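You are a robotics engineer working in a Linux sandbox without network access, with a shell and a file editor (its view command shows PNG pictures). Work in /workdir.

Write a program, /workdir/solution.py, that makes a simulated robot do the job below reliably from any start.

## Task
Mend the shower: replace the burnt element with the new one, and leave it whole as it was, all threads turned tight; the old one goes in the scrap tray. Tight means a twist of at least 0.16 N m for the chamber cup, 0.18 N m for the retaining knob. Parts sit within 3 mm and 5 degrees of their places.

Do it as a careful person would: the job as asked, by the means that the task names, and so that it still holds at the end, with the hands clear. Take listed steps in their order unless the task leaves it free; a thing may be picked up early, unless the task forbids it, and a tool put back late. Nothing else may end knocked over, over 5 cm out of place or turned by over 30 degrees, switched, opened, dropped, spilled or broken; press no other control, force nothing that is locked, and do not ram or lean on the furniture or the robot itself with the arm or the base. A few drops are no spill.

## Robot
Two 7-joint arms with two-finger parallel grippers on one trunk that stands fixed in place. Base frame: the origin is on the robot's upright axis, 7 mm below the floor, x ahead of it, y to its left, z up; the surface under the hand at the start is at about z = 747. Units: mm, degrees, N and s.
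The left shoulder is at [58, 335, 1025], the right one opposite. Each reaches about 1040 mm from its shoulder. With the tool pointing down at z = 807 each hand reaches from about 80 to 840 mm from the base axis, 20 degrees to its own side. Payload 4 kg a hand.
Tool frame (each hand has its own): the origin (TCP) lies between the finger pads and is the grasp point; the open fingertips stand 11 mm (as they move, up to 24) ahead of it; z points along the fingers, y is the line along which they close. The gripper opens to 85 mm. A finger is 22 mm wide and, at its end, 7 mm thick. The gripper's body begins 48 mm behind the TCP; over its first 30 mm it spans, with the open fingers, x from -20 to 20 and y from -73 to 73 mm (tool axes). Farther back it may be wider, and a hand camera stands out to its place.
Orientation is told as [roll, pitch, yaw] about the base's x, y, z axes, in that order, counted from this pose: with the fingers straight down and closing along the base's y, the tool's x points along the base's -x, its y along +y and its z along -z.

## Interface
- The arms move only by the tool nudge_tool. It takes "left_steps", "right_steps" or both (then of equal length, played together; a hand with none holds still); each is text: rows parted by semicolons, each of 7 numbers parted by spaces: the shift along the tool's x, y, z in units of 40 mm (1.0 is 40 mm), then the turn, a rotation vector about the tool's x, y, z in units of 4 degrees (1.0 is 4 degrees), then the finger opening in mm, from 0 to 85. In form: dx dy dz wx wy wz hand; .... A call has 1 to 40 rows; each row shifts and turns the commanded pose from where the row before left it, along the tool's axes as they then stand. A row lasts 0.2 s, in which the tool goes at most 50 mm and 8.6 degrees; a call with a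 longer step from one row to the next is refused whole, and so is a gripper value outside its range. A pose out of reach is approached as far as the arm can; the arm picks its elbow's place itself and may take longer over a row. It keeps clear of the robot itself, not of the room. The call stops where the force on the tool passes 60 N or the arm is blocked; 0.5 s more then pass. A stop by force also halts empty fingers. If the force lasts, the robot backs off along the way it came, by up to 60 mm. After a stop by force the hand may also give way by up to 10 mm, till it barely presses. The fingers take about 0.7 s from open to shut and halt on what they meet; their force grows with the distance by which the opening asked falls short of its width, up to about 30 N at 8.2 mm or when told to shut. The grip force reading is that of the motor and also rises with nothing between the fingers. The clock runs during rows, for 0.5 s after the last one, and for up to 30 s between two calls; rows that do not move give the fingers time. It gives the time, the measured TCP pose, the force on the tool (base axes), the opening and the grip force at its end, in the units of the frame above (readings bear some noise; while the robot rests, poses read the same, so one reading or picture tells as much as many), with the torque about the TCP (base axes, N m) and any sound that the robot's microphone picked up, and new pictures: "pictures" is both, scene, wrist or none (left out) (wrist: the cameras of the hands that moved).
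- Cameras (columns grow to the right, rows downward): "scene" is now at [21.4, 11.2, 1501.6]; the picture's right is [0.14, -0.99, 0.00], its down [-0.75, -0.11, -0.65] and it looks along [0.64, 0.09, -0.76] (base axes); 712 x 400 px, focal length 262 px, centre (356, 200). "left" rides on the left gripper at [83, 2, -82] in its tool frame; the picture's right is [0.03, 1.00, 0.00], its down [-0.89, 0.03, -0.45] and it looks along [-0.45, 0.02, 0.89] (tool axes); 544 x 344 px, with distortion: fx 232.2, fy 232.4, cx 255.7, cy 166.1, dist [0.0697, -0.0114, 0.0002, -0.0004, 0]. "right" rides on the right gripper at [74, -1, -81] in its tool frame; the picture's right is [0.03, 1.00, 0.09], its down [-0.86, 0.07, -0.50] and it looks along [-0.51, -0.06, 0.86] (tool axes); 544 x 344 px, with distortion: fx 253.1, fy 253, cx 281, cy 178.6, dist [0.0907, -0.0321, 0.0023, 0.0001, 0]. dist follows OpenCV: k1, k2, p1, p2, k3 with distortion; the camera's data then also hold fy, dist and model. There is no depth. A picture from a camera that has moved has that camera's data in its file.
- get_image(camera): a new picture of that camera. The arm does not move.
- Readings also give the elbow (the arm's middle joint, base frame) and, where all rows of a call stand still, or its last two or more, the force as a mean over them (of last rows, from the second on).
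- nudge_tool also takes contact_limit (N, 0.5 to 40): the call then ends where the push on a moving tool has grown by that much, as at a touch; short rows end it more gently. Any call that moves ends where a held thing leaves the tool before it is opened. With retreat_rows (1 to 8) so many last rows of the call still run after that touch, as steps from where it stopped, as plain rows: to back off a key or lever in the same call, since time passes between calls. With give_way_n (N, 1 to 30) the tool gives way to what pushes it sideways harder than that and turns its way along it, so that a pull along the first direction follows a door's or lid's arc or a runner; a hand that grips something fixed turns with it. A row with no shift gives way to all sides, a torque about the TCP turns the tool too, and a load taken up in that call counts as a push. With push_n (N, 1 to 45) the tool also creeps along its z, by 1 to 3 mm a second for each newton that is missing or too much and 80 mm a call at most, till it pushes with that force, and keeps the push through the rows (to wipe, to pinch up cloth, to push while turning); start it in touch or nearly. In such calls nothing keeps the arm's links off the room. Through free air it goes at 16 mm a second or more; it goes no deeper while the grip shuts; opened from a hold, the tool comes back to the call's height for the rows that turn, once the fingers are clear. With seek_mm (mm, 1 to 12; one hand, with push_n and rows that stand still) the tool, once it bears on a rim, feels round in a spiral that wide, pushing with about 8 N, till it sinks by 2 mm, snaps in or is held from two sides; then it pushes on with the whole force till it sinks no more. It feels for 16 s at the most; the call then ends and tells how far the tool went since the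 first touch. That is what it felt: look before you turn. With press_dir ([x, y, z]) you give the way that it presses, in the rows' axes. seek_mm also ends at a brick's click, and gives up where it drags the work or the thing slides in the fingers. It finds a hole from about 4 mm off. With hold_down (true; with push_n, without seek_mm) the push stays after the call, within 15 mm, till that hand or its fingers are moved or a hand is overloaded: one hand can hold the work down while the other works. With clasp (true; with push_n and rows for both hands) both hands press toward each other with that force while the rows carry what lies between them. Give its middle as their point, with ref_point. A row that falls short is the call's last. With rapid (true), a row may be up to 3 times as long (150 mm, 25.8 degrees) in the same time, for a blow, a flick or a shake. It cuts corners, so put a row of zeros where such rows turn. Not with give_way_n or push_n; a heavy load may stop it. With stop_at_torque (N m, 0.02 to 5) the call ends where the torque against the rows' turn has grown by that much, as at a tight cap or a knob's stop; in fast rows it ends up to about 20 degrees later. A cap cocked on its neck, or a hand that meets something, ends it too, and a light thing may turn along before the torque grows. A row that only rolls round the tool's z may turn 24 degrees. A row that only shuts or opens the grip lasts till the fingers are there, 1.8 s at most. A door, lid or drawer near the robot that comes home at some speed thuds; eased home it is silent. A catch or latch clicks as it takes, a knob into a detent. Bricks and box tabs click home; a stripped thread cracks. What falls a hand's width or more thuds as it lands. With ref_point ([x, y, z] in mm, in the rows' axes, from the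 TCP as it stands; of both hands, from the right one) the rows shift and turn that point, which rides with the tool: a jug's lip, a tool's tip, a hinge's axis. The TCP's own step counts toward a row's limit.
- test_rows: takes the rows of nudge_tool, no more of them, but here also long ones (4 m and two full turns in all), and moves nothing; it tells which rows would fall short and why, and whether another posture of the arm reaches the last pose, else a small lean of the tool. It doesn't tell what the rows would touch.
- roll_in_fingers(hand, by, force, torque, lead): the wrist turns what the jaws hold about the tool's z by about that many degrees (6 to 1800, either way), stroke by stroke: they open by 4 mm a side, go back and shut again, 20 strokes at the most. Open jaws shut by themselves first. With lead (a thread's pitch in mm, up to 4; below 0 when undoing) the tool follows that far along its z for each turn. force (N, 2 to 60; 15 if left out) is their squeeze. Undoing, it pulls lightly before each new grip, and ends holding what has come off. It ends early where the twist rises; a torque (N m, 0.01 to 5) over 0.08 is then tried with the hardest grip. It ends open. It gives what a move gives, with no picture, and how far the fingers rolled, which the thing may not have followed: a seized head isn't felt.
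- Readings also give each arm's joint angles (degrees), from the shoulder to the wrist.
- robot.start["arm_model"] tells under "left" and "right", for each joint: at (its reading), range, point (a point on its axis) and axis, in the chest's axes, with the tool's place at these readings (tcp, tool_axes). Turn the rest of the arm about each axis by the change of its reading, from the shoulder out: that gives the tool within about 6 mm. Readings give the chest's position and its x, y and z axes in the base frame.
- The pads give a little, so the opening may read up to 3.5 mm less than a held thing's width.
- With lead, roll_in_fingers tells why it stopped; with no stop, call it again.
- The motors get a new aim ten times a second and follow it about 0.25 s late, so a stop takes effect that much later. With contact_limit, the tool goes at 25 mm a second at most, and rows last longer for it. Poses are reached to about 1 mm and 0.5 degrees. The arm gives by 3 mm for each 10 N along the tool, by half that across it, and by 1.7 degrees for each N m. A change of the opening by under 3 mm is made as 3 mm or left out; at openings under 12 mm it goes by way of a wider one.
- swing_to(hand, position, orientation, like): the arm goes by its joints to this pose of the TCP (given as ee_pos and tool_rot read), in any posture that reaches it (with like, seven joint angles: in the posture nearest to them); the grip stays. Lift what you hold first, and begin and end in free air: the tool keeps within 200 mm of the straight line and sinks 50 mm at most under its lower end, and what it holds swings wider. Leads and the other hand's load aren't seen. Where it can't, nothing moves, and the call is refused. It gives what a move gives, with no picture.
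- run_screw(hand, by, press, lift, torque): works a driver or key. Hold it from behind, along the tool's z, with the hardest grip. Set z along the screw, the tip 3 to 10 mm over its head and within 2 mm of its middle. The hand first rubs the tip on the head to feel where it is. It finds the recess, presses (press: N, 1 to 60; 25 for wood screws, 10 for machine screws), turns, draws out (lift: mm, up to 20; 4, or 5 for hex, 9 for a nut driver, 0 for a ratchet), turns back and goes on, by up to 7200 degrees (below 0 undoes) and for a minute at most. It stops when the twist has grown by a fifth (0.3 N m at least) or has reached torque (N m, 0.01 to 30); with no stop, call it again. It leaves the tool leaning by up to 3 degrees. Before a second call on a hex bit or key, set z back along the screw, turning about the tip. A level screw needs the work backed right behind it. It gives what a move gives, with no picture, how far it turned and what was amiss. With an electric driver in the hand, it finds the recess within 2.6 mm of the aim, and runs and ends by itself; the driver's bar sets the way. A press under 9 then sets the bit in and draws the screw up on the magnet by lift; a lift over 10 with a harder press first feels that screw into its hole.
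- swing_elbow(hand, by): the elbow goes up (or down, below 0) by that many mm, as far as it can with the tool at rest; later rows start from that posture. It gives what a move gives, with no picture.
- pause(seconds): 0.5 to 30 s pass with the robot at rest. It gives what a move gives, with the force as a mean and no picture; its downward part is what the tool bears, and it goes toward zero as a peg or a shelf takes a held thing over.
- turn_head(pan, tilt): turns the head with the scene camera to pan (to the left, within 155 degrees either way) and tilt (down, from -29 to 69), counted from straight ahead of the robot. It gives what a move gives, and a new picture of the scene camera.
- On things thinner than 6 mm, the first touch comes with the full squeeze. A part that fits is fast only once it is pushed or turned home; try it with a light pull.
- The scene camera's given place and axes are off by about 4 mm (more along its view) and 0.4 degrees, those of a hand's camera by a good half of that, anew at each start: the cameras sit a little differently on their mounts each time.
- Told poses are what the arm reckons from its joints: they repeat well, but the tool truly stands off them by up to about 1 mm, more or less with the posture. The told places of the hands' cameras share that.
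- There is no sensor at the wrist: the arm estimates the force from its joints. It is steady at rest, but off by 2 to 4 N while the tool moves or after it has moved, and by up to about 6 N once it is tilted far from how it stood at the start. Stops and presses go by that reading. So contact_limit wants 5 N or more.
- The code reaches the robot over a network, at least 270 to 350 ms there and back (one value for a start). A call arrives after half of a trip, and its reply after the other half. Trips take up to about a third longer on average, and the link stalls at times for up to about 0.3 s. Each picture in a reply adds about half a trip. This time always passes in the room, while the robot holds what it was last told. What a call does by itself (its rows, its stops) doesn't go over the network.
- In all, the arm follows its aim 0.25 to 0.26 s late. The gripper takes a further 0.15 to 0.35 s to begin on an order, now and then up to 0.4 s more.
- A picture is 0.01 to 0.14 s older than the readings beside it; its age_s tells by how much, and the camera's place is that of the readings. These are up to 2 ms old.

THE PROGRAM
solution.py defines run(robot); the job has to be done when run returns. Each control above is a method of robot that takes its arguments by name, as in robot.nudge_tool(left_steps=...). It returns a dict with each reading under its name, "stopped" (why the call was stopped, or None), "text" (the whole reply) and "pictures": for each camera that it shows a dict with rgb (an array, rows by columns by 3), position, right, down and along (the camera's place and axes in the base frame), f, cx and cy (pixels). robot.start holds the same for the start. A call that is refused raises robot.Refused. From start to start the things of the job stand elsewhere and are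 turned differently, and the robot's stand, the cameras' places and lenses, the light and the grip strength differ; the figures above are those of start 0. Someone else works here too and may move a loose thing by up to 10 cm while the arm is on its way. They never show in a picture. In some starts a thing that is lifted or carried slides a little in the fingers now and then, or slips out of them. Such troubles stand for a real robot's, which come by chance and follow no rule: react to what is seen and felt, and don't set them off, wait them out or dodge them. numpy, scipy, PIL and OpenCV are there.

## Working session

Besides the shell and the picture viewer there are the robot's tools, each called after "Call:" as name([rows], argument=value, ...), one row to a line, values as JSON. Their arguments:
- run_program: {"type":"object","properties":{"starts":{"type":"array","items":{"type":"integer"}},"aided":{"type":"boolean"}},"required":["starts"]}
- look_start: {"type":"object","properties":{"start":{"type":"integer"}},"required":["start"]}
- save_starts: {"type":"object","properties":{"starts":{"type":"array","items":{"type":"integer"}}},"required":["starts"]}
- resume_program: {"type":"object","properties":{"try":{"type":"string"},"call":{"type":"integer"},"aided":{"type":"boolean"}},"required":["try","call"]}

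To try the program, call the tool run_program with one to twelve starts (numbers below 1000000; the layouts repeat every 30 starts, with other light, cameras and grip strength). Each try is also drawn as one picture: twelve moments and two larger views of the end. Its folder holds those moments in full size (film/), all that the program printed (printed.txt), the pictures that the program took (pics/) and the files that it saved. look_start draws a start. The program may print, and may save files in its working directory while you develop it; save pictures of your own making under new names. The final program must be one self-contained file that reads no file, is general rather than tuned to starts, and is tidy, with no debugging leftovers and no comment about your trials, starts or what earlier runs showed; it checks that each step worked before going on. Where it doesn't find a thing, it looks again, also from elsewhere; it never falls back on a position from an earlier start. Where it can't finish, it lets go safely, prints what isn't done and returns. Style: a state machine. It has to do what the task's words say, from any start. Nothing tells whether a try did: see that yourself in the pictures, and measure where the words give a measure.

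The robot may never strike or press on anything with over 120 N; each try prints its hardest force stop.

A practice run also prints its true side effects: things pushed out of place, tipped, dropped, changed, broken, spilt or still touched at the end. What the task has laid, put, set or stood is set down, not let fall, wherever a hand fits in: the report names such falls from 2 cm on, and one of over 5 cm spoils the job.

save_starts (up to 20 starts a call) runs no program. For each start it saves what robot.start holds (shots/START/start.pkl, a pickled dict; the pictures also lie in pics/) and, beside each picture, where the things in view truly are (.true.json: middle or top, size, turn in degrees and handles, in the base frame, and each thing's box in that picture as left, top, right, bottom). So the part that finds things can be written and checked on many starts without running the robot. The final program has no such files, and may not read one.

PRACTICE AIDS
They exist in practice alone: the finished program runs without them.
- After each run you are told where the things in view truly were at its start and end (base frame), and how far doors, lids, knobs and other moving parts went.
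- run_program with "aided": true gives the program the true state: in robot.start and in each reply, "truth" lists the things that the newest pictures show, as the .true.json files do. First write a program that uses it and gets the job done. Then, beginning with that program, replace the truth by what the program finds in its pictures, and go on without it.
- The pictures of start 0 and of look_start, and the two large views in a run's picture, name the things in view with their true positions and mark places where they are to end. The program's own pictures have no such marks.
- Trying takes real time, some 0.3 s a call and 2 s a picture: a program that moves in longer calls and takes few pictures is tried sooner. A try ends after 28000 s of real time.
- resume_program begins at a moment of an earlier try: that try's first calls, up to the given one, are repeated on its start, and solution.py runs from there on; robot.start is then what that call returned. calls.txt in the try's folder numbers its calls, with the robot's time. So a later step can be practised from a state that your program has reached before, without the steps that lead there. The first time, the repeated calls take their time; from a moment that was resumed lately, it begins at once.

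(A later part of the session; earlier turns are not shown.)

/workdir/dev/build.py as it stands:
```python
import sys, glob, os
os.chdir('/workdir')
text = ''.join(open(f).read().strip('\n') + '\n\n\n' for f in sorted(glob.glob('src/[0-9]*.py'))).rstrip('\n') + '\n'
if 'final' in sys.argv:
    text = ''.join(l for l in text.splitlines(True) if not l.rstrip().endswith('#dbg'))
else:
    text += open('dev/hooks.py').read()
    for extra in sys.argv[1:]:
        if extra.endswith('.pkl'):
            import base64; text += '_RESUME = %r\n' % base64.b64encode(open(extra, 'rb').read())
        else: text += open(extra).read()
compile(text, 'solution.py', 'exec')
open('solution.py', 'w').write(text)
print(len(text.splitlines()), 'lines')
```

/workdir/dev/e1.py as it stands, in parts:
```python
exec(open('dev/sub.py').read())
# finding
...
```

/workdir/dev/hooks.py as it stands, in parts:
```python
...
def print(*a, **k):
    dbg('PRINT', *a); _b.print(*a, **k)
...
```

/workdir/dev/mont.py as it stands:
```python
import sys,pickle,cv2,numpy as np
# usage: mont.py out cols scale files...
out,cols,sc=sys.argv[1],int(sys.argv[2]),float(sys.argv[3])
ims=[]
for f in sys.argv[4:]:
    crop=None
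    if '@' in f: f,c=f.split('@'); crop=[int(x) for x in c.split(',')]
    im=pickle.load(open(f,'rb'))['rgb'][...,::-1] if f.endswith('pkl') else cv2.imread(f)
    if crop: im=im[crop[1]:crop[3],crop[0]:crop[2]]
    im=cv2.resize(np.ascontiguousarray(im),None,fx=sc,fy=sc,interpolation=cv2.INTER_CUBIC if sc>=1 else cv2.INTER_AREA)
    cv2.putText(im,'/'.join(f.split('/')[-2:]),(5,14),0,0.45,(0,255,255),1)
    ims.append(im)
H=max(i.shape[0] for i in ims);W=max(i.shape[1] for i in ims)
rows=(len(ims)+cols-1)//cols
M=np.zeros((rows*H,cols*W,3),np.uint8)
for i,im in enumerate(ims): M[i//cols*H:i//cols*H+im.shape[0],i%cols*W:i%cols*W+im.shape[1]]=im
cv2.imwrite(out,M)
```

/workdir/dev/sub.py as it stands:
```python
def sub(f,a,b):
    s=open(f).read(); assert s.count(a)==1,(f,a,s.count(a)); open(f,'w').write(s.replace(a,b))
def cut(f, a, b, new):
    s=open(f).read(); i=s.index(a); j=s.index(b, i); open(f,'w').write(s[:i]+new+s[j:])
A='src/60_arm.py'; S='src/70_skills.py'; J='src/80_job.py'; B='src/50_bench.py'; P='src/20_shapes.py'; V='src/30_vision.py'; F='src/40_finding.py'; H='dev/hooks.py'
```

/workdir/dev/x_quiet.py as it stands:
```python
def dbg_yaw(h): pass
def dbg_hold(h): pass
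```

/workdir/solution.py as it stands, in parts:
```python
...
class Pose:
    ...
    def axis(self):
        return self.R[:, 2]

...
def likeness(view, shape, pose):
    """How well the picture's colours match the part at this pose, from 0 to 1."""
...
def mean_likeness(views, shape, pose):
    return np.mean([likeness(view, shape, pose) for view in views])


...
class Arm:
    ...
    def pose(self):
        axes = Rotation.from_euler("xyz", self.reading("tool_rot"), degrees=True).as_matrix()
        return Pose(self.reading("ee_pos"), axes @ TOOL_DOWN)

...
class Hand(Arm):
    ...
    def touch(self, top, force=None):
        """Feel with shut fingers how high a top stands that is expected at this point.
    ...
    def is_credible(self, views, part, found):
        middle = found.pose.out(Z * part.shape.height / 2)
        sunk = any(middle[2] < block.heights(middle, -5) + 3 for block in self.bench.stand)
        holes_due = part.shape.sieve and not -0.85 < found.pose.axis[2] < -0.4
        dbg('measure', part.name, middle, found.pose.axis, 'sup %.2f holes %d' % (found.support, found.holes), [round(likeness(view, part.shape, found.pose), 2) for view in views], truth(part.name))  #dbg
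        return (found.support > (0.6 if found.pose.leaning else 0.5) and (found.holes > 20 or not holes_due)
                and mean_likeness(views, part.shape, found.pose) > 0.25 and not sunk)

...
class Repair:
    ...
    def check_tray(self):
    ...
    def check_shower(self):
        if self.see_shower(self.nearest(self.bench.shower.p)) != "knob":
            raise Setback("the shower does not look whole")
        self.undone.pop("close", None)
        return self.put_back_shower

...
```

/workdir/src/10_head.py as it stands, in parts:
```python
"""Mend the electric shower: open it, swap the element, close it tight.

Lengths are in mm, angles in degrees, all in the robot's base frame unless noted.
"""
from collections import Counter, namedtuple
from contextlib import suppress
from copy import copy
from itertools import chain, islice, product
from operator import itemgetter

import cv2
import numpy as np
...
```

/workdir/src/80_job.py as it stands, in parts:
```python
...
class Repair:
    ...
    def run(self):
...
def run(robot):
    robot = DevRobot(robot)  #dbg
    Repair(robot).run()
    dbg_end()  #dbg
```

```bash
cd /workdir && dev/l 044_start219 | grep -v -e twist -e shows -e "screw " | awk '/STATE close_shower/{c=1} c' | cut -c1-130 | head -50
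```

```text
[227 588] STATE close_shower
[231 595] see_shower [0.04 0.2  0.69] sup 1.00 holes 0 
[235 604] measure cup [ 675.7  -305.2   781.26] [0. 0. 1.] sup 0.93 holes 0 [0.63, 0.69] 
[239 614] shut cup w-width 0.1 off [-0.1  -0.02 11.14]
[243 621] shut cup w-width 0.1 off [-0.32  0.24 11.74]
[247 637] offer cup over 10.3 foot off [-0.2  -0.07  0.  ]
[248 644] offer sought cup over 10.6 foot off [-0.48 -0.56  0.  ]
[251 652] PRINT close_shower: the cup does not find its way in
[255 661] set_down cup dz 6.0
[261 677] STATE close_shower
[265 687] see_shower [-0.03 -0.01  0.2 ] sup 1.00 holes 0 
[269 696] measure cup [ 596.15 -244.82  781.23] [0. 0. 1.] sup 0.93 holes 0 [0.66, 0.62] 
[273 706] shut cup w-width -0.1 off [-0.36  0.11 12.47]
[277 713] shut cup w-width -0.1 off [ 0.15 -0.17 11.77]
[281 729] offer cup over 9.8 foot off [-0.34  0.24  0.  ]
[282 747] offer sought cup over 9.3 foot off [-0.31  0.48  0.  ]
[311 810] released 0.64
[319 824] touch height-top -0.23
[319 824] STATE close_shower
[323 831] see_shower [-0.14 -0.16  0.35] sup 1.00 holes 0 
[327 844] measure plate [394.54  93.79 750.92] [0. 0. 1.] sup 0.86 holes 54 [0.84, 0.83] 
[331 854] shut plate w-width -1.3 off [-0.74  0.51 19.38]
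[335 861] shut plate w-width -1.7 off [ 0.41  0.29 19.78]
[340 878] offer plate over 7.0 foot off [ 0.3  -0.71  0.  ]
[341 896] offer sought plate over 6.6 foot off [-0.53  0.76  0.  ]
[344 905] PRINT close_shower: the plate does not find its way in
[348 914] set_down plate dz 6.5
[354 928] STATE close_shower
[358 938] see_shower [-0.18  0.2   0.81] sup 1.00 holes 0 
[362 947] measure plate [ 615.63 -265.61  762.45] [0. 0. 1.] sup 0.55 holes 28 [0.82, 0.15] 
[366 958] shut plate w-width -56.1 off [-0.25  0.51 19.45]
[366 958] PRINT close_shower: the fingers missed the plate
[370 968] STATE close_shower
[375 981] see_shower [ 0.05 -0.1   0.23] sup 1.00 holes 0 
[387 1003] measure plate [ 683.53 -299.6   762.06] [0. 0. 1.] sup 0.96 holes 52 [0.89, 0.87] 
[391 1014] shut plate w-width -0.9 off [ 0.05  0.34 19.75]
[395 1021] shut plate w-width -0.9 off [-0.12  0.3  20.35]
[400 1039] offer plate over 0.0 foot off [ 0.08 -0.38  0.  ]
[402 1042] STATE close_shower
[407 1050] see_shower [-0.17 -0.3  -0.  ] sup 1.00 holes 53 
[411 1062] measure knob [533.73  94.37 755.07] [0. 0. 1.] sup 0.85 holes 0 [0.61, 0.6] 
[411 1062] bore 0.023755886
[415 1071] shut knob w-width -1.1 off [-0.47 -0.38 13.34]
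[419 1077] shut knob w-width -1.1 off [-0.02  0.33 13.83]
[423 1092] offer knob over 5.7 foot off [0.7  0.62 0.  ]
[463 1210] released 0.51
[471 1225] touch height-top 0.47
[471 1225] STATE close_shower
[471 1225] STATE check_shower
[475 1232] see_shower [-0.02 -0.3  -0.19] sup 1.00 holes 55 
```

```bash
cd /workdir && cat > /tmp/lk.py <<'EOF'
import glob, re
R = []
for d in sorted(glob.glob('runs/03[2-7]_*') + glob.glob('runs/04[34]_*')):
    L = [l for l in open(d + '/log.txt') if ']   ' not in l and 'bore' not in l]
    for l, nxt in zip(L, L[1:]):
        m = re.search(r'measure (\w+).*sup (\S+) holes \d+ \[(\S+), (\S+)\]', l)
        if m:
            s, a, b = map(float, m.groups()[1:])
            if s > 0.5 and a + b > 0.5 and min(a, b) < 0.6 * max(a, b): R.append((round(min(a, b) / max(a, b), 2), d[5:], l.split(']')[0], m.group(1), s, a, b, nxt.split('] ', 1)[1][:28].strip()))
for r in sorted(R)[:22]: print(*r)
print(len(R))
EOF
python3 /tmp/lk.py
```

```text
0.18 044_start219 [362 947 plate 0.55 0.82 0.15 shut plate w-width -56.1 off
0.38 035_start161 [32 359 cover 0.88 0.37 0.14 turn_up 6 width 16 tool axis
2
```

```bash
cd /workdir && python3 - <<'EOF'
exec(open('dev/sub.py').read())
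sub(S, '''        holes_due = part.shape.sieve and not -0.85 < found.pose.axis[2] < -0.4
''', '''        holes_due = part.shape.sieve and not -0.85 < found.pose.axis[2] < -0.4
        first, last = (likeness(view, part.shape, found.pose) for view in views)
        moved_meanwhile = first - last > 0.35
''')
sub(S, '''and mean_likeness(views, part.shape, found.pose) > 0.25 and not sunk)''', '''and (first + last) / 2 > 0.25 and not sunk and not moved_meanwhile)''')
EOF
python3 dev/build.py final && awk 'length>120{print FILENAME": "FNR}' solution.py; grep -n -i -E "dbg|truth|trial|debug|start[0-9]|open\(|pickle" solution.py; cat > /tmp/unused.py <<'EOF'
import ast, collections
t = ast.parse(open('/workdir/solution.py').read())
uses = collections.Counter()
for n in ast.walk(t):
    if isinstance(n, ast.Name) and isinstance(n.ctx, ast.Load): uses[n.id] += 1
    if isinstance(n, ast.Attribute) and isinstance(n.ctx, ast.Load): uses[n.attr] += 1
for n in ast.walk(t):
    if isinstance(n, (ast.FunctionDef, ast.ClassDef)) and not uses[n.name] and not n.name.startswith('__'): print('unused def', n.name)
    if isinstance(n, (ast.Import, ast.ImportFrom)):
        for a in n.names:
            if not uses[a.asname or a.name]: print('unused import', a.name)
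    if isinstance(n, ast.Name) and isinstance(n.ctx, ast.Store) and not uses[n.id] and n.id != '_': print('unused name', n.id, n.lineno)
    if isinstance(n, ast.Attribute) and isinstance(n.ctx, ast.Store) and not uses[n.attr]: print('unused attr', n.attr, n.lineno)
    if isinstance(n, ast.FunctionDef):
        loads = {m.id for m in ast.walk(n) if isinstance(m, ast.Name) and isinstance(m.ctx, ast.Load)}
        stores = {m.id for m in ast.walk(n) if isinstance(m, ast.Name) and isinstance(m.ctx, ast.Store)} | {a.arg for a in n.args.args}
        if stores - loads - {'_'}: print('unused local', n.name, stores - loads - {'_'})
import builtins
defined = {n.id for n in ast.walk(t) if isinstance(n, ast.Name) and isinstance(n.ctx, ast.Store)} | {n.name for n in ast.walk(t) if isinstance(n, (ast.FunctionDef, ast.ClassDef, ast.ExceptHandler))} | {n.arg for n in ast.walk(t) if isinstance(n, ast.arg)} | {a.asname or a.name for n in ast.walk(t) if isinstance(n, (ast.Import, ast.ImportFrom)) for a in n.names}
print('undefined', {n.id for n in ast.walk(t) if isinstance(n, ast.Name)} - defined - set(dir(builtins)))
EOF
python3 /tmp/unused.py; sed -n '/^# -.* the job/,$p' solution.py | head -225
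```

```text
1841 lines
undefined set()
# ---------------------------------------------------------------- the job

class Repair:
    """The state machine. Each state does one step, checks it, and returns the next state."""

    TRIES, PATIENCE = 8, 30     # setbacks put up with: of one state in a row, and in all
    HEAD_TURNS = ((0, 52), (12, 46), (-12, 58), (25, 52), (-25, 52))

    def __init__(self, robot):
        self.robot, self.bench = robot, Bench()
        self.parts = self.bench.parts
        self.hands = [Hand(robot, side, self.bench) for side in ("left", "right")]
        self.working = self.hands[0]
        self.state = self.look_around
        self.setbacks, self.patience = Counter(), self.PATIENCE
        self.scale = 1.0
        self.first_frame = None     # where the shower's stand was found
        self.undone = {"scrap": "take the burnt element out and put it in the scrap tray",
                       "fit": "fit the new element", "close": "leave the shower closed and tight"}

    def run(self):
        redo = {self.check_tray: self.scrap_burnt_element, self.check_new_element: self.fit_new_element,
                self.put_back_shower: self.check_shower}
        while self.state:
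            try:
                following = self.state()
                self.setbacks[self.state], self.state = 0, following
            except (Setback, self.robot.Refused) as trouble:
                print(f"{self.state.__name__}: {trouble}")
                self.setbacks[self.state] += 1
                self.patience -= 1
                self.recover()
                given_up = self.setbacks[self.state] >= self.TRIES or not self.patience
                self.state = None if given_up else redo.get(self.state, self.state)
        print("Not done: " + "; ".join(self.undone.values()) if self.undone else "The shower is mended.")

    # ---- states

    def look_around(self):
        """Find the mat, the shower and the tray, and let each hand measure the shower."""
        tries = self.setbacks[self.look_around]
        for hand in self.hands:
            hand.swing_home()
        scene = self.scene(tries)
        self.bench.see_mat(scene, ROUGH_HEIGHT)
        guesses = spot(scene, SHOWER, level_ground(ROUGH_HEIGHT))
        if not guesses:
            raise Setback("the shower is not in view")
        rough = Pose(guesses[0].p)
        self.map_bench(scene, rough, 0.0)
        for hand in self.hands:
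            views = self.use(hand).survey()
        self.scale = np.mean([hand.scale for hand in self.hands])
        seen = fit([scene], SHOWER.scaled(self.scale), rough, 10, 0, reaches=(3, 2, 2)).pose
        rays = [unit(pose.out(Z * PLATE_SEAT) - scene.camera.p) for pose in (seen, hand.shower)]
        scene.camera = scene.camera.turned(turn_onto(*rays), scene.camera.p)
        self.bench.see_mat(scene, hand.shower.p[2])
        self.map_bench(scene, hand.shower, stand_direction(views, hand.shower, self.scale))
        self.first_frame = self.bench.frame
        return self.stand_new_element

    def stand_new_element(self):
        """Find the new element and stand it on its foot, ready to be taken."""
        if "new element" not in self.parts:
            away_from_tray = unit(self.bench.shower.p - self.bench.tray.pose.p)
            self.parts["new element"] = Part("new element", self.scale, self.bench.shower.shifted(away_from_tray * 200))
            self.parts["new element"].lost = True
        self.stand_up(self.parts["new element"])
        return self.open_shower

    def open_shower(self):
        """Take off what is on top and put it aside, until the burnt element shows."""
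        if self.stray():
            return self.clear_away
        hand, cup = self.nearest(self.bench.shower.p), self.parts.get("cup")
        top = self.see_shower(hand) or ("cup" if cup and cup.mounted else "burnt element")
        if top == "burnt element" and cup and self.parts["plate"].mounted:
            self.join_cover().lost = True
            return self.clear_away
        part = self.parts.get(top, self.stack()[0])
        part.mount(hand.shower)
        if top == "burnt element":
            return self.scrap_burnt_element
        hand.take_off(part)
        self.put_aside(hand)
        return self.open_shower

    def clear_away(self):
        """Find a part that has slipped, stand it up, and take it out of the way."""
        part = self.stray()
        if part:
            hand = self.stand_up(part)
            if self.stray() is part:
                hand.take(part)
                hand.draw_out()
                self.put_aside(hand)
        return self.open_shower if "fit" in self.undone else self.close_shower

    def scrap_burnt_element(self):
        """Pull the burnt element and set it down in the tray."""
        hand, part = self.nearest(self.bench.tray.pose.p), self.parts["burnt element"]
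        if self.see_shower(hand) == part.name and part.mounted:
            part.mount(hand.shower)
            hand.lift_off(part, hand.lean_for(part.grip_point + Z * 30))
        else:
            self.find(part, hand)
            if self.in_tray(part):
                return self.check_tray
            self.stand_up(part, hand)
            self.use(hand).take(part)
            hand.draw_out()
        self.see_tray(hand)
        tray = self.bench.tray
        floor = level(tray.pose.p) + Z * tray.floor
        poses = [Pose(floor, turn(Z * yaw)) for yaw in range(0, 360, 15)]

        def awkward(pose):
            wanted = pose.shifted(Z * 15) @ hand.held.inverse()
            tool = hand.leant(wanted)
            return (hand.room(tool) < 0, not hand.is_easy(tool), hand.room(tool, 30) < -20,
                    20 * angle_between(tool.axis, wanted.axis) + abs(hand.roll_of(tool)))

        hand.set_down(min(poses, key=awkward))
        return self.check_tray

    def check_tray(self):
        hand, part = self.use(self.nearest(self.bench.tray.pose.p)), self.parts["burnt element"]
        view = self.see_tray(hand)
        poses = self.bench.spot(view, part, part.pose, lambda place: self.bench.tray.gap(place) < 0)
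        if poses:
            part.pose = poses[0]
        else:
            self.find(part)
        if not self.in_tray(part):
            raise Setback("the burnt element is not in the tray")
        del self.undone["scrap"]
        return self.fit_new_element

    def fit_new_element(self):
        """Push the new element into the socket."""
        part = self.parts["new element"]
        if part.mounted and self.bench.snapped:
            return self.check_new_element
        self.see_shower(self.nearest(part.pose.p))
        hand = self.stand_up(part)
        if self.bench.off_axis(part) < OPEN_SHOWER.radius:
            hand.lift_off(part, hand.lean_for(part.grip_point + Z * 35))
            hand.put_aside()
            hand = self.stand_up(part)
        lean = hand.lean_for(hand.shower.out(Z * (part.seat + part.shape.height + 35)))
        hand.take(part, lean)
        self.bench.sounds = ""
        hand.offer(0.0)
        hand.press(PUSH_HOME[0])
        part.mount(hand.shower)
        hand.let_go()
        return self.check_new_element

    def check_new_element(self):
        """It has to have snapped in, and to stand at its height."""
        hand, part = self.working, self.parts["new element"]
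        top = part.pose.out(Z * part.shape.height)
        for force in PUSH_HOME[1:]:
            proud = hand.touch(top, None if self.bench.snapped else force) - top[2]
            if self.bench.snapped and abs(proud) < 4:
                self.undone.pop("fit", None)
                return self.close_shower
        raise Setback(f"the new element is not home, it stands {proud:.1f} mm proud")

    def close_shower(self):
        """Put back the last thing taken off, turn it tight, and feel that it sits at its height."""
        if self.stray():
            return self.clear_away
        missing = [part for part in self.stack() if not part.refitted]
        if not missing:
            return self.check_shower
        hand, part = self.nearest(self.bench.shower.p), missing[-1]
        self.see_shower(hand)
        if part.mounted:
            hand.take_off(part)
            self.put_aside(hand)
            return self.close_shower
        if missing == self.stack() and not self.bench.snapped:
            return self.fit_new_element
        hand = self.stand_up(part, hand)
        hand.take(part)
        hand.offer(-ROLL if part.pitch else 0.0)
        hand.load = None
        part.mount(hand.shower)
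        if part.pitch:
            twist = hand.screw_down(part)
            print(f"The {part.name} took a twist of {twist:.2f} N m.")
        hand.let_go()
        if part.pitch:
            top = part.pose.out(Z * part.shape.height)
            proud = hand.touch(top) - top[2]
            if not -5 < proud < 2.5:
                raise Setback(f"the {part.name} is tight {proud:.1f} mm off its seat")
        part.refitted = True
        return self.close_shower

    def check_shower(self):
        if self.see_shower(self.nearest(self.bench.shower.p)) != "knob":
            raise Setback("the shower does not look whole")
        self.undone.pop("close", None)
        return self.put_back_shower

    def put_back_shower(self):
        """If the shower has been shoved along the mat, carry it back."""
        if self.shower_astray():
            self.undone["back"] = "put the shower back in its place"
            self.working.carry_shower(self.stack()[0], self.first_frame)
            if self.see_shower(self.working) != "knob" or self.shower_astray():
                raise Setback("the shower is not back in its place")
        self.undone.pop("back", None)
        return self.withdraw

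    def withdraw(self):
        for hand in self.hands:
            hand.go_home()
        return None

    # ---- helpers

    def nearest(self, point):
```

```bash
cd /workdir && python3 - <<'EOF'
exec(open('dev/sub.py').read())
sub(J, '''        self.setbacks, self.patience = Counter(), self.PATIENCE
''', '''        self.troubles = (Setback, robot.Refused, ValueError, cv2.error)     # the last two: an unusable picture
        self.setbacks, self.patience = Counter(), self.PATIENCE
''')
s = open(J).read(); assert s.count('except (Setback, self.robot.Refused) as') == 2
open(J, 'w').write(s.replace('except (Setback, self.robot.Refused) as', 'except self.troubles as'))
sub(J, '''    def check_tray(self):
''', '''    def check_tray(self):
        """See that the burnt element is inside the tray."""
''')
sub(J, '''    def check_shower(self):
''', '''    def check_shower(self):
        """See that the spray plate and the knob are on."""
''')
sub('src/10_head.py', '''close it tight.

Lengths''', '''close it tight.

The parts are round. They are found by fitting their outlines to the pictures of the hands' cameras,
and their heights are confirmed by touch. Repair, at the end of the file, is the state machine:

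    look_around -> stand_new_element -> open_shower -> scrap_burnt_element -> check_tray
    -> fit_new_element -> check_new_element -> close_shower -> check_shower -> put_back_shower -> withdraw

clear_away steps in when a part of the cover has slipped out of the fingers.

Lengths''')
EOF
python3 dev/build.py final && awk 'length>120{print FILENAME": "FNR}' solution.py; python3 /tmp/unused.py; md5sum solution.py; cp solution.py /tmp/final_1.py
```

```text
1852 lines
undefined set()
b3248f511dbbfb8938c2dde641295bd0  solution.py
```

Call:
run_program(starts=[227,228,229,230,231,232,233,234,235,236,237,238])

```text
start 227: the program ran to its end; ended at 490 s after 212 calls; force stops 0; side effects: none; picture: runs/045_start227/film.png
truly, at the start (base frame, mm): spray plate middle [618.0, 35.0, 851.0], turned -104.0 degrees; new element middle [571.0, -217.0, 768.0], turned -46.0 degrees; retaining knob middle [618.0, 35.0, 885.0], turned -104.0 degrees; scrap tray top [696.0, 266.0, 759.0], turned -40.0 degrees; clamped shower body middle [638.0, 30.0, 793.0], turned -104.0 degrees
truly, at the end (base frame, mm): spray plate middle [618.0, 35.0, 851.0], turned 101.0 degrees; retaining knob middle [618.0, 35.0, 885.0], turned 98.0 degrees; burnt element middle [697.0, 266.0, 782.0], turned -148.0 degrees; scrap tray top [696.0, 266.0, 759.0], turned -40.0 degrees; scrap tray middle [696.0, 266.0, 766.0], turned -40.0 degrees
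The cover took a twist of 0.48 N m.
The shower is mended.

start 228: the program ran to its end; ended at 995 s after 409 calls; force stops 0; side effects: none; picture: runs/045_start228/film.png
truly, at the start (base frame, mm): spray plate middle [618.0, -36.0, 855.0], turned -82.0 degrees; new element middle [470.0, -203.0, 762.0], turned 179.0 degrees; retaining knob middle [618.0, -36.0, 888.0], turned -82.0 degrees; scrap tray top [737.0, 215.0, 765.0], turned 103.0 degrees; clamped shower body middle [638.0, -33.0, 798.0], turned -82.0 degrees
truly, at the end (base frame, mm): spray plate middle [618.0, -35.0, 855.0], turned -112.0 degrees; retaining knob middle [618.0, -36.0, 888.0], turned 78.0 degrees; burnt element middle [738.0, 214.0, 787.0], turned 99.0 degrees; scrap tray top [737.0, 215.0, 765.0], turned 103.0 degrees
The cup took a twist of 0.83 N m.
The knob took a twist of 0.39 N m.
The shower is mended.

start 229: the program ran to its end; ended at 1101 s after 427 calls; force stops 0; side effects: none; picture: runs/045_start229/film.png
truly, at the start (base frame, mm): spray plate middle [646.0, -33.0, 837.0], turned -110.0 degrees; new element middle [718.0, -204.0, 758.0], turned -143.0 degrees; retaining knob middle [646.0, -33.0, 869.0], turned -110.0 degrees; scrap tray top [790.0, 202.0, 749.0], turned -103.0 degrees; clamped shower body middle [664.0, -39.0, 782.0], turned -110.0 degrees
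truly, at the end (base frame, mm): spray plate middle [647.0, -33.0, 837.0], turned 150.0 degrees; retaining knob middle [647.0, -32.0, 869.0], turned -62.0 degrees; burnt element middle [790.0, 202.0, 771.0], turned -35.0 degrees; scrap tray top [791.0, 202.0, 749.0], turned -103.0 degrees
The cup took a twist of 0.54 N m.
The knob took a twist of 0.39 N m.
The shower is mended.

start 230: the program ran to its end; ended at 1095 s after 411 calls; force stops 0; side effects: none; picture: runs/045_start230/film.png
truly, at the start (base frame, mm): spray plate middle [674.0, -29.0, 841.0], turned -84.0 degrees; new element middle [678.0, -184.0, 759.0], turned -120.0 degrees; retaining knob middle [674.0, -29.0, 874.0], turned -84.0 degrees; scrap tray top [759.0, 188.0, 750.0], turned 93.0 degrees; clamped shower body middle [694.0, -27.0, 783.0], turned -84.0 degrees
truly, at the end (base frame, mm): spray plate middle [675.0, -28.0, 841.0], turned -89.0 degrees; new element middle [674.0, -28.0, 828.0], turned -76.0 degrees; chamber cup middle [674.0, -28.0, 844.0], turned -86.0 degrees; retaining knob middle [674.0, -28.0, 874.0], turned 49.0 degrees; burnt element middle [761.0, 187.0, 772.0], turned 140.0 degrees; scrap tray top [760.0, 189.0, 750.0], turned 93.0 degrees
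The cup took a twist of 0.55 N m.
The knob took a twist of 0.50 N m.
The shower is mended.

start 231: the program ran to its end; ended at 1027 s after 389 calls; force stops 0; side effects: none; picture: runs/045_start231/film.png
truly, at the start (base frame, mm): spray plate middle [619.0, -33.0, 851.0], turned -109.0 degrees; new element middle [650.0, -279.0, 765.0], turned 64.0 degrees; retaining knob middle [619.0, -33.0, 886.0], turned -109.0 degrees; scrap tray top [718.0, 165.0, 754.0], turned -132.0 degrees; clamped shower body middle [640.0, -40.0, 791.0], turned -109.0 degrees
truly, at the end (base frame, mm): spray plate middle [620.0, -33.0, 851.0], turned -139.0 degrees; new element middle [620.0, -33.0, 838.0], turned 180.0 degrees; chamber cup middle [620.0, -33.0, 855.0], turned -86.0 degrees; retaining knob middle [620.0, -33.0, 886.0], turned 125.0 degrees; burnt element middle [718.0, 165.0, 778.0], turned 147.0 degrees; scrap tray top [718.0, 165.0, 754.0], turned -132.0 degrees
The cup took a twist of 0.45 N m.
The knob took a twist of 0.52 N m.
The shower is mended.

start 232: the program ran to its end; ended at 544 s after 211 calls; force stops 0; side effects: none; picture: runs/045_start232/film.png
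truly, at the start (base frame, mm): spray plate middle [628.0, 106.0, 845.0], turned -83.0 degrees; new element middle [682.0, -57.0, 756.0], turned -137.0 degrees; retaining knob middle [628.0, 106.0, 880.0], turned -83.0 degrees; scrap tray top [724.0, 328.0, 746.0], turned -168.0 degrees
truly, at the end (base frame, mm): spray plate middle [628.0, 106.0, 845.0], turned -10.0 degrees; retaining knob middle [628.0, 106.0, 880.0], turned -17.0 degrees; burnt element middle [724.0, 328.0, 770.0], turned 157.0 degrees; scrap tray top [724.0, 328.0, 746.0], turned -168.0 degrees; scrap tray middle [724.0, 328.0, 753.0], turned -168.0 degrees
The cover took a twist of 0.58 N m.
The shower is mended.

start 233: the program ran to its end; ended at 511 s after 200 calls; force stops 0; side effects: none; picture: runs/045_start233/film.png
truly, at the start (base frame, mm): spray plate middle [652.0, 55.0, 857.0], turned -85.0 degrees; new element middle [628.0, -213.0, 769.0], turned 158.0 degrees; retaining knob middle [652.0, 55.0, 892.0], turned -85.0 degrees; scrap tray top [759.0, 272.0, 759.0], turned 178.0 degrees; clamped shower body middle [674.0, 57.0, 796.0], turned -85.0 degrees
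truly, at the end (base frame, mm): spray plate middle [652.0, 55.0, 857.0], turned -170.0 degrees; retaining knob middle [652.0, 55.0, 892.0], turned -174.0 degrees; burnt element middle [758.0, 272.0, 783.0], turned 132.0 degrees; scrap tray top [759.0, 272.0, 759.0], turned 178.0 degrees
The cover took a twist of 0.41 N m.
The shower is mended.

start 234: the program ran to its end; ended at 658 s after 255 calls; force stops 0; side effects: none; picture: runs/045_start234/film.png
truly, at the start (base frame, mm): spray plate middle [651.0, 45.0, 852.0], turned -109.0 degrees; new element middle [632.0, -214.0, 765.0], turned 34.0 degrees; retaining knob middle [651.0, 45.0, 887.0], turned -109.0 degrees; scrap tray top [777.0, 255.0, 755.0], turned -93.0 degrees; clamped shower body middle [672.0, 38.0, 791.0], turned -109.0 degrees
truly, at the end (base frame, mm): spray plate middle [651.0, 45.0, 852.0], turned 76.0 degrees; retaining knob middle [651.0, 45.0, 887.0], turned 72.0 degrees; burnt element middle [780.0, 253.0, 778.0], turned 132.0 degrees; scrap tray top [778.0, 255.0, 755.0], turned -93.0 degrees
close_shower: the cover does not find its way in
The cover took a twist of 0.51 N m.
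The shower is mended.

start 235: the program ran to its end; ended at 1704 s after 704 calls; force stops 0; side effects: none; picture: runs/045_start235/film.png
truly, at the start (base frame, mm): spray plate middle [642.0, -38.0, 844.0], turned -84.0 degrees; new element middle [653.0, -187.0, 761.0], turned -96.0 degrees; retaining knob middle [642.0, -38.0, 877.0], turned -84.0 degrees; scrap tray top [792.0, 215.0, 752.0], turned -3.0 degrees; clamped shower body middle [662.0, -36.0, 786.0], turned -84.0 degrees
truly, at the end (base frame, mm): spray plate middle [758.0, -318.0, 768.0], turned -117.0 degrees; new element middle [642.0, -37.0, 831.0], turned -95.0 degrees; chamber cup middle [423.0, -97.0, 775.0], turned -33.0 degrees; retaining knob middle [480.0, 22.0, 751.0], turned -70.0 degrees; burnt element middle [794.0, 213.0, 775.0], turned -18.0 degrees; scrap tray top [792.0, 215.0, 752.0], turned -3.0 degrees
open_shower: the cup slipped out of the fingers
clear_away: the cup did not come to rest where it should
freeing the left hand: there is no free spot for the cup
close_shower: the cup does not find its way in
freeing the left hand: the cup did not come to rest where it should
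close_shower: the cup is nowhere to be seen
clear_away: the cup is nowhere to be seen
clear_away: the cup is nowhere to be seen
clear_away: the cup is nowhere to be seen
clear_away: the cup is nowhere to be seen
clear_away: the cup is nowhere to be seen
clear_away: the cup is nowhere to be seen
clear_away: the cup is nowhere to be seen
clear_away: the cup is nowhere to be seen
Not done: leave the shower closed and tight

start 236: the program ran to its end; ended at 977 s after 377 calls; force stops 0; side effects: none; picture: runs/045_start236/film.png
truly, at the start (base frame, mm): spray plate middle [581.0, 13.0, 848.0], turned -101.0 degrees; new element middle [589.0, -103.0, 759.0], turned -101.0 degrees; retaining knob middle [581.0, 13.0, 883.0], turned -101.0 degrees; scrap tray top [711.0, 226.0, 749.0], turned -107.0 degrees; clamped shower body middle [602.0, 8.0, 786.0], turned -101.0 degrees
truly, at the end (base frame, mm): spray plate middle [580.0, 13.0, 848.0], turned -103.0 degrees; retaining knob middle [581.0, 13.0, 883.0], turned -179.0 degrees; burnt element middle [710.0, 226.0, 773.0], turned 154.0 degrees; scrap tray top [711.0, 226.0, 749.0], turned -107.0 degrees; scrap tray middle [711.0, 226.0, 755.0], turned -107.0 degrees
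The cup took a twist of 0.66 N m.
The knob took a twist of 0.46 N m.
The shower is mended.

start 237: the program ran to its end; ended at 559 s after 232 calls; force stops 0; side effects: none; picture: runs/045_start237/film.png
truly, at the start (base frame, mm): spray plate middle [624.0, -46.0, 859.0], turned -89.0 degrees; new element middle [689.0, -198.0, 769.0], turned -42.0 degrees; retaining knob middle [624.0, -46.0, 894.0], turned -89.0 degrees; scrap tray top [748.0, 162.0, 759.0], turned 87.0 degrees; clamped shower body middle [646.0, -45.0, 796.0], turned -89.0 degrees
truly, at the end (base frame, mm): spray plate middle [624.0, -46.0, 859.0], turned 143.0 degrees; new element middle [624.0, -46.0, 845.0], turned -95.0 degrees; retaining knob middle [624.0, -46.0, 894.0], turned 140.0 degrees; burnt element middle [749.0, 161.0, 783.0], turned 141.0 degrees; scrap tray top [748.0, 162.0, 759.0], turned 87.0 degrees
open_shower: the knob slipped out of the fingers
The cover took a twist of 0.52 N m.
The shower is mended.

start 238: the program ran to its end; ended at 568 s after 257 calls; force stops 0; side effects: none; picture: runs/045_start238/film.png
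truly, at the start (base frame, mm): spray plate middle [596.0, -140.0, 845.0], turned -82.0 degrees; new element middle [650.0, -237.0, 757.0], turned -169.0 degrees; retaining knob middle [596.0, -140.0, 880.0], turned -82.0 degrees; scrap tray top [733.0, 95.0, 747.0], turned 120.0 degrees; clamped shower body middle [617.0, -137.0, 784.0], turned -82.0 degrees
truly, at the end (base frame, mm): spray plate middle [595.0, -140.0, 845.0], turned 24.0 degrees; retaining knob middle [595.0, -140.0, 880.0], turned 20.0 degrees; burnt element middle [735.0, 95.0, 771.0], turned 169.0 degrees; scrap tray top [733.0, 95.0, 747.0], turned 120.0 degrees; clamped shower body middle [617.0, -137.0, 784.0], turned -82.0 degrees
The cover took a twist of 0.49 N m.
The shower is mended.
```

View /workdir/runs/045_start235/film.png

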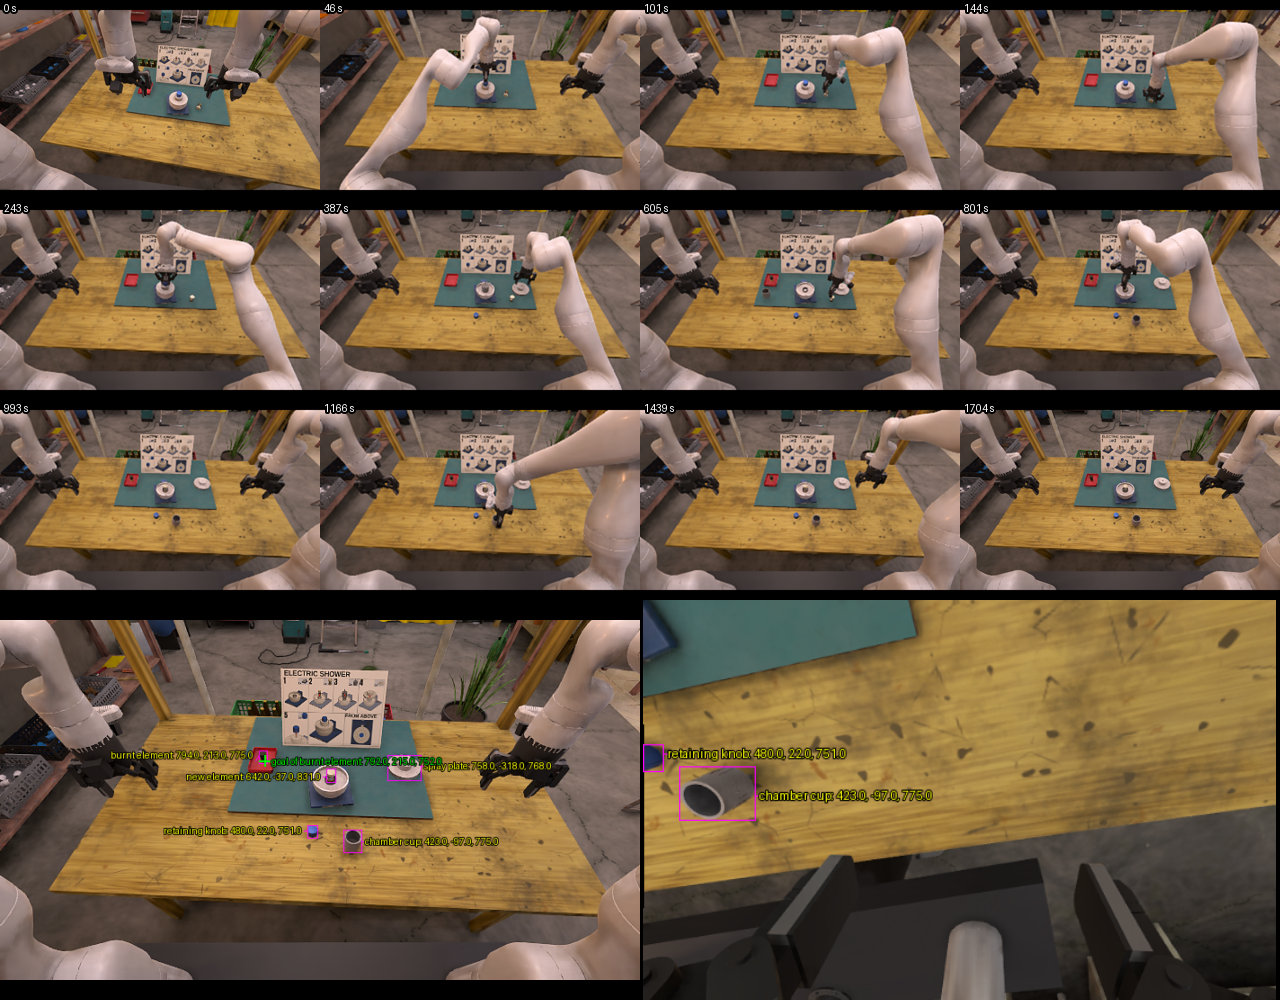

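```bash
cd /workdir && python3 dev/build.py dev/x_quiet.py
```

```text
1965 lines
```

Call:
run_program(starts=[235], aided=true)

```text
start 235: the program ran to its end; ended at 1049 s after 453 calls; force stops 0; side effects: none; picture: runs/046_start235/film.png
truly, at the start (base frame, mm): spray plate middle [642.0, -38.0, 844.0], turned -84.0 degrees; new element middle [653.0, -187.0, 761.0], turned -96.0 degrees; retaining knob middle [642.0, -38.0, 877.0], turned -84.0 degrees; scrap tray top [792.0, 215.0, 752.0], turned -3.0 degrees; clamped shower body middle [662.0, -36.0, 786.0], turned -84.0 degrees
truly, at the end (base frame, mm): spray plate middle [643.0, -37.0, 844.0], turned -46.0 degrees; new element middle [642.0, -37.0, 831.0], turned -95.0 degrees; chamber cup middle [642.0, -37.0, 847.0], turned -95.0 degrees; retaining knob middle [642.0, -37.0, 877.0], turned 38.0 degrees; burnt element middle [795.0, 214.0, 775.0], turned -26.0 degrees; scrap tray top [792.0, 215.0, 752.0], turned -3.0 degrees
The cup took a twist of 0.54 N m.
The knob took a twist of 0.40 N m.
The shower is mended.
t=1049 calls=453
```

```bash
cd /workdir; grep -n get_image runs/045_start235/calls.txt | awk '$2>420 && $2<830 {printf "%s@%s ", $1, $2}' | sed 's/[0-9]*://g'; echo; python3 - <<'EOF'
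import glob, os, subprocess
d='/workdir/runs/045_start235'
calls=[l.split() for l in open(d+'/calls.txt') if 'get_image' in l or 'turn_head' in l]
fs=sorted((f for f in glob.glob(d+'/pics/*.png') if '/000_' not in f), key=lambda f:int(os.path.basename(f).split('_')[0]))
print(len(calls), len(fs))
sel=[(c[0],c[1],f) for c,f in zip(calls,fs) if 420<float(c[1])<830]
print([(a,os.path.basename(f)[:-4]) for a,b,f in sel])
subprocess.run(['python3','dev/mont.py','pics/m.png','5','0.6']+[f for _,_,f in sel][:25])
EOF
```

```text
182@482.0 184@485.7 186@490.9 201@527.5 203@531.3 207@543.5 209@547.4 216@563.2 225@581.5 228@590.6 230@594.2 232@600.0 234@605.4 259@656.2 261@660.2 264@670.5 266@675.7 292@748.8 294@752.4 296@758.2 298@763.4 300@766.1 302@773.3 304@777.0 306@782.2 308@785.0 310@789.1 312@792.8 314@797.6 316@801.3 318@804.2 322@814.4 325@823.0 327@826.5 
210 210
[('182', '222_left'), ('184', '225_left'), ('186', '227_left'), ('201', '243_right'), ('203', '245_right'), ('207', '250_left'), ('209', '252_left'), ('216', '259_left'), ('225', '269_left'), ('228', '272_right'), ('230', '274_right'), ('232', '276_right'), ('234', '279_right'), ('259', '305_right'), ('261', '307_right'), ('264', '310_left'), ('266', '313_left'), ('292', '340_right'), ('294', '342_right'), ('296', '345_right'), ('298', '347_right'), ('300', '349_right'), ('302', '351_right'), ('304', '353_right'), ('306', '355_right'), ('308', '357_right'), ('310', '359_right'), ('312', '361_right'), ('314', '363_right'), ('316', '366_right'), ('318', '368_right'), ('322', '372_left'), ('325', '375_right'), ('327', '377_right')]
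```

View /workdir/pics/m.png

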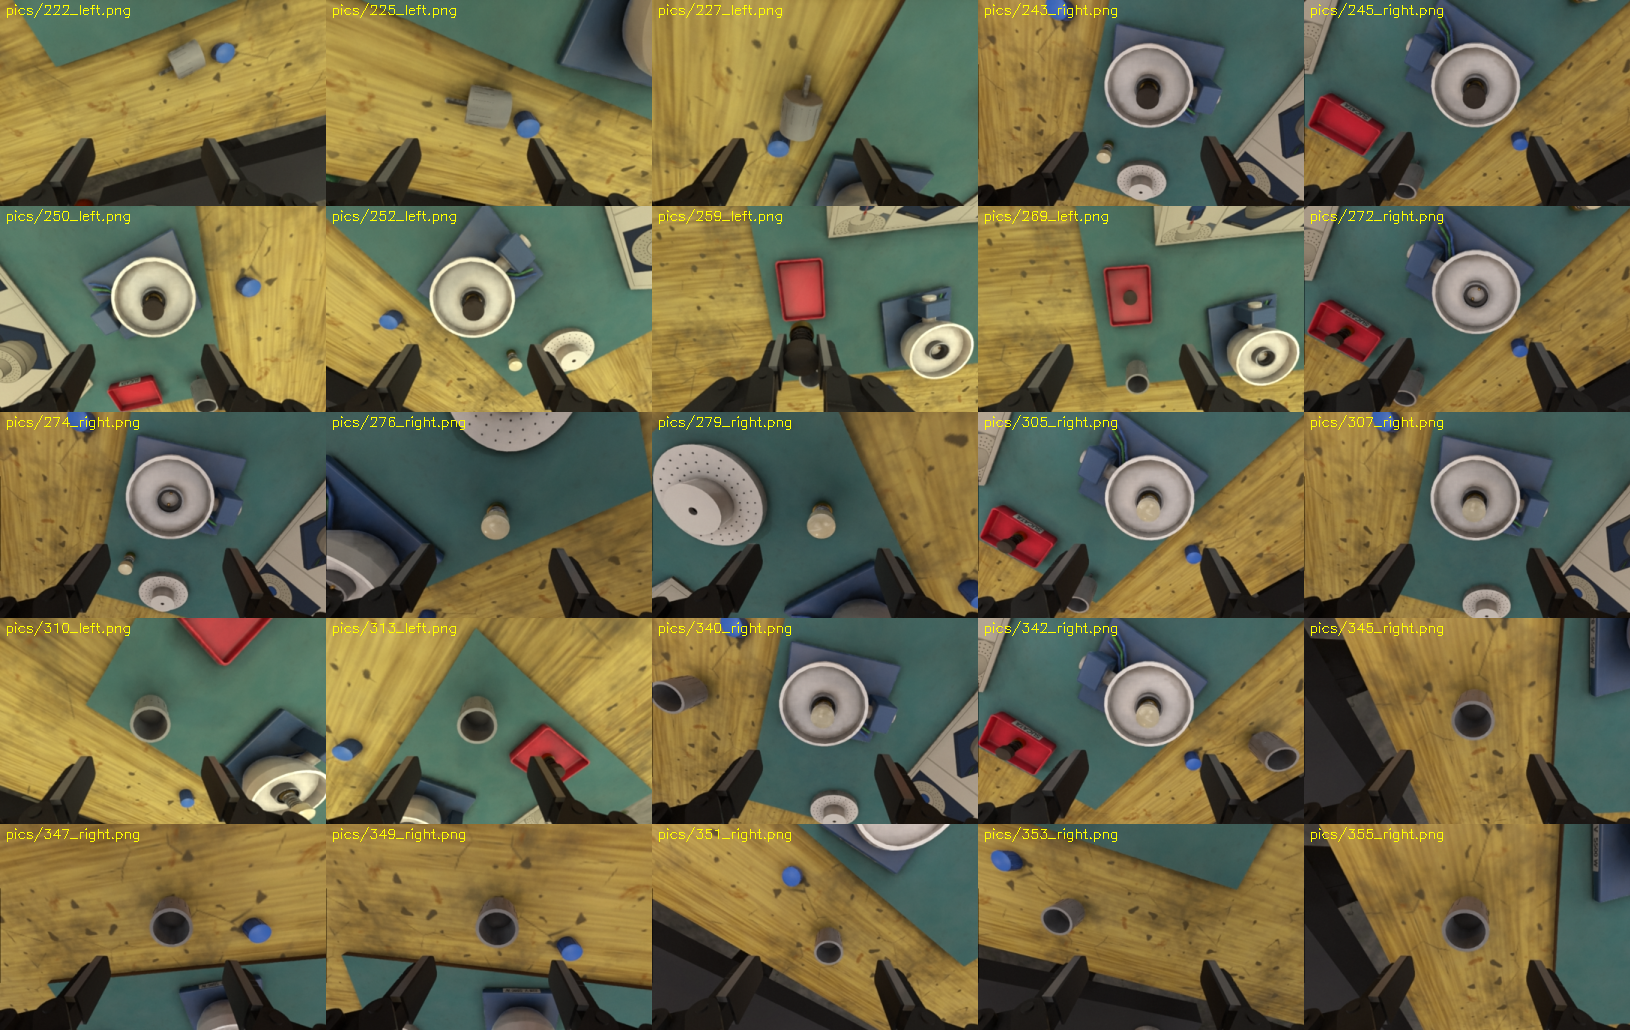

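```bash
cd /workdir && cat dev/tma dev/tm.py dev/x_drop.py; cat runs/045_start235/pics/225_left.json | tr -d ' \n' | cut -c1-400
```

```text
#!/bin/bash
export OMP_NUM_THREADS=1 OPENBLAS_NUM_THREADS=1
N=${3:-'cup,knob,plate,cover,new element,burnt element'}
(timeout 560 python3 dev/tm.py "runs/$1" "$N" 1 > /tmp/a.txt 2>&1 & timeout 560 python3 dev/tm.py "runs/$2" "$N" 1 > /tmp/b.txt 2>&1; wait); tail -n 30 /tmp/a.txt; tail -n 30 /tmp/b.txt
# offline test of Hand.measure on recorded view pairs
exec(open('/workdir/dev/replay.py').read())
import re
RN={v:k for k,v in TN.items()}; RN['cover']='chamber cup'
def cases(pattern, names):
    for d in sorted(glob.glob(pattern)):
        want={}
        for l in open(d+'/log.txt'):
            m=re.match(r'\[(\d+) \d+\] measure ([a-z ]+) \[',l)
            if m and m[2] in names: want[int(m[1])]=m[2]
        if not want: continue
        prev=None; seen=Counter()
        try:
          for n,h,v,T,job in views_of(d):
            if n in want and RN[want[n]] in T:
                t=T[RN[want[n]]]; key=(want[n],tuple(np.round(np.array(t['centre'])/8)))
                seen[key]+=1
                if seen[key]<=2: yield d,n,want[n],h,[prev,v],t,job
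            prev=v
        except Exception as e: print(d, 'unreadable', repr(e)[:80])
class Out(Exception): pass
def trial(name,h,views,t,job,off):
    part=job['parts'].get(name) or Part(name,job['scale'],Pose(np.zeros(3)))
    it=iter(views)
    def look_from(*a):
        try: return next(it)
        except StopIteration: raise Out()
    h.look_from=look_from
    got=[]
    def cred(views, part, found): got.append(found); return Hand.is_credible(h, views, part, found)
    h.is_credible=cred
    guess=Pose(np.array(t['centre'])+[off[0],off[1],-part.shape.height/2])
    try: ok=h.measure(part,guess)
    except Out: ok=False
    FITS.clear()
    if not got: return False, None, np.ones(3)*99, 0, 0
    f=got[-1]
    return ok, f, f.pose.out(Z*part.shape.height/2)-t['centre'], angle_between((part.pose if ok else f.pose).axis,Z), mean_likeness(views,part.shape,f.pose)
if __name__=='__main__':
    N=0; T=0; S={}
    for d,n,name,h,views,t,job in cases(sys.argv[1], sys.argv[2].split(',')):
        for off in ((12,-15),(1,-1))[:int(sys.argv[3])]:
            t0=time.time(); ok,f,err,tilt,al=trial(name,h,views,t,job,off); N+=1; T+=time.time()-t0
            if f: S.setdefault(name,[]).append(f.support)
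            if not ok or abs(err).max()>4.5 or abs(tilt-t['tilt'])>8:
                print(d[5:],n,name,'%d sup %.2f like %.2f err %s tilt %.0f/%d'%(ok,f.support if f else 0,al,err.round(1),tilt,t['tilt']), flush=True)
    print(N,'cases %.1f s each'%(T/N), {k:(len(v),np.percentile(v,[0,10,50])) for k,v in S.items()})

_play = Arm.play
_D = dict(rng=None, n=0)
def _dplay(self, poses, **options):
    if _D['rng'] is None: _D['rng'] = np.random.default_rng(int(abs(self.robot.start['left_ee_pos'][0] * 1000 + self.robot.start['right_ee_pos'][1] * 10)))
    rng = _D['rng']
    if self.load and (not options or 'contact_limit' in options) and len(poses) > 9 and _D['n'] < 3 and rng.random() < 0.45 * {'cover': .6, 'plate': .5, 'cup': .5, 'knob': .3, 'burnt element': .4}.get(self.load.name, .2):
        _D['n'] += 1
        k = rng.integers(1, min(len(poses), 8 if options and poses[-1].p[2] < poses[0].p[2] else 35)); rows, last = [], self.aim
        for i, pose in enumerate((poses[:k + 2] + [poses[min(k + 1, len(poses) - 1)]] * 3)[:40]):
            step, last = last.inverse() @ pose, pose
            rows.append(' '.join('%.5f' % x for x in [*step.p / 40, *turn_vector(step.R) / 4, 0 if i < k - 2 else min(85, self.width + 10)]))
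        self.robot.nudge_tool(**{self.side + '_steps': '; '.join(rows)})
        reply = dict(self.robot.nudge_tool(**{self.side + '_steps': '0 0 0 0 0 0 0'}))
        reply['stopped'] = 'the held thing left the tool'
        dbg('PRINT forced: drop', self.load.name, 'at', (last @ self.held).p - self.shower.p)
        return self.note(reply)
    return _play(self, poses, **options)
Arm.play = _dplay
def dbg_yaw(h): pass
def dbg_hold(h): pass
{"position":[570.4,121.5,930.9],"right":[0.3235,-0.9458,0.028],"down":[-0.845,-0.2754,0.4586],"along":[-0.4259,-0.172,-0.8882],"f":241.4,"cx":263.0,"cy":182.3,"fy":241.8,"dist":[0.0845,-0.0354,-0.0,-0.0007,0],"model":"radial","age_s":0.052}
```

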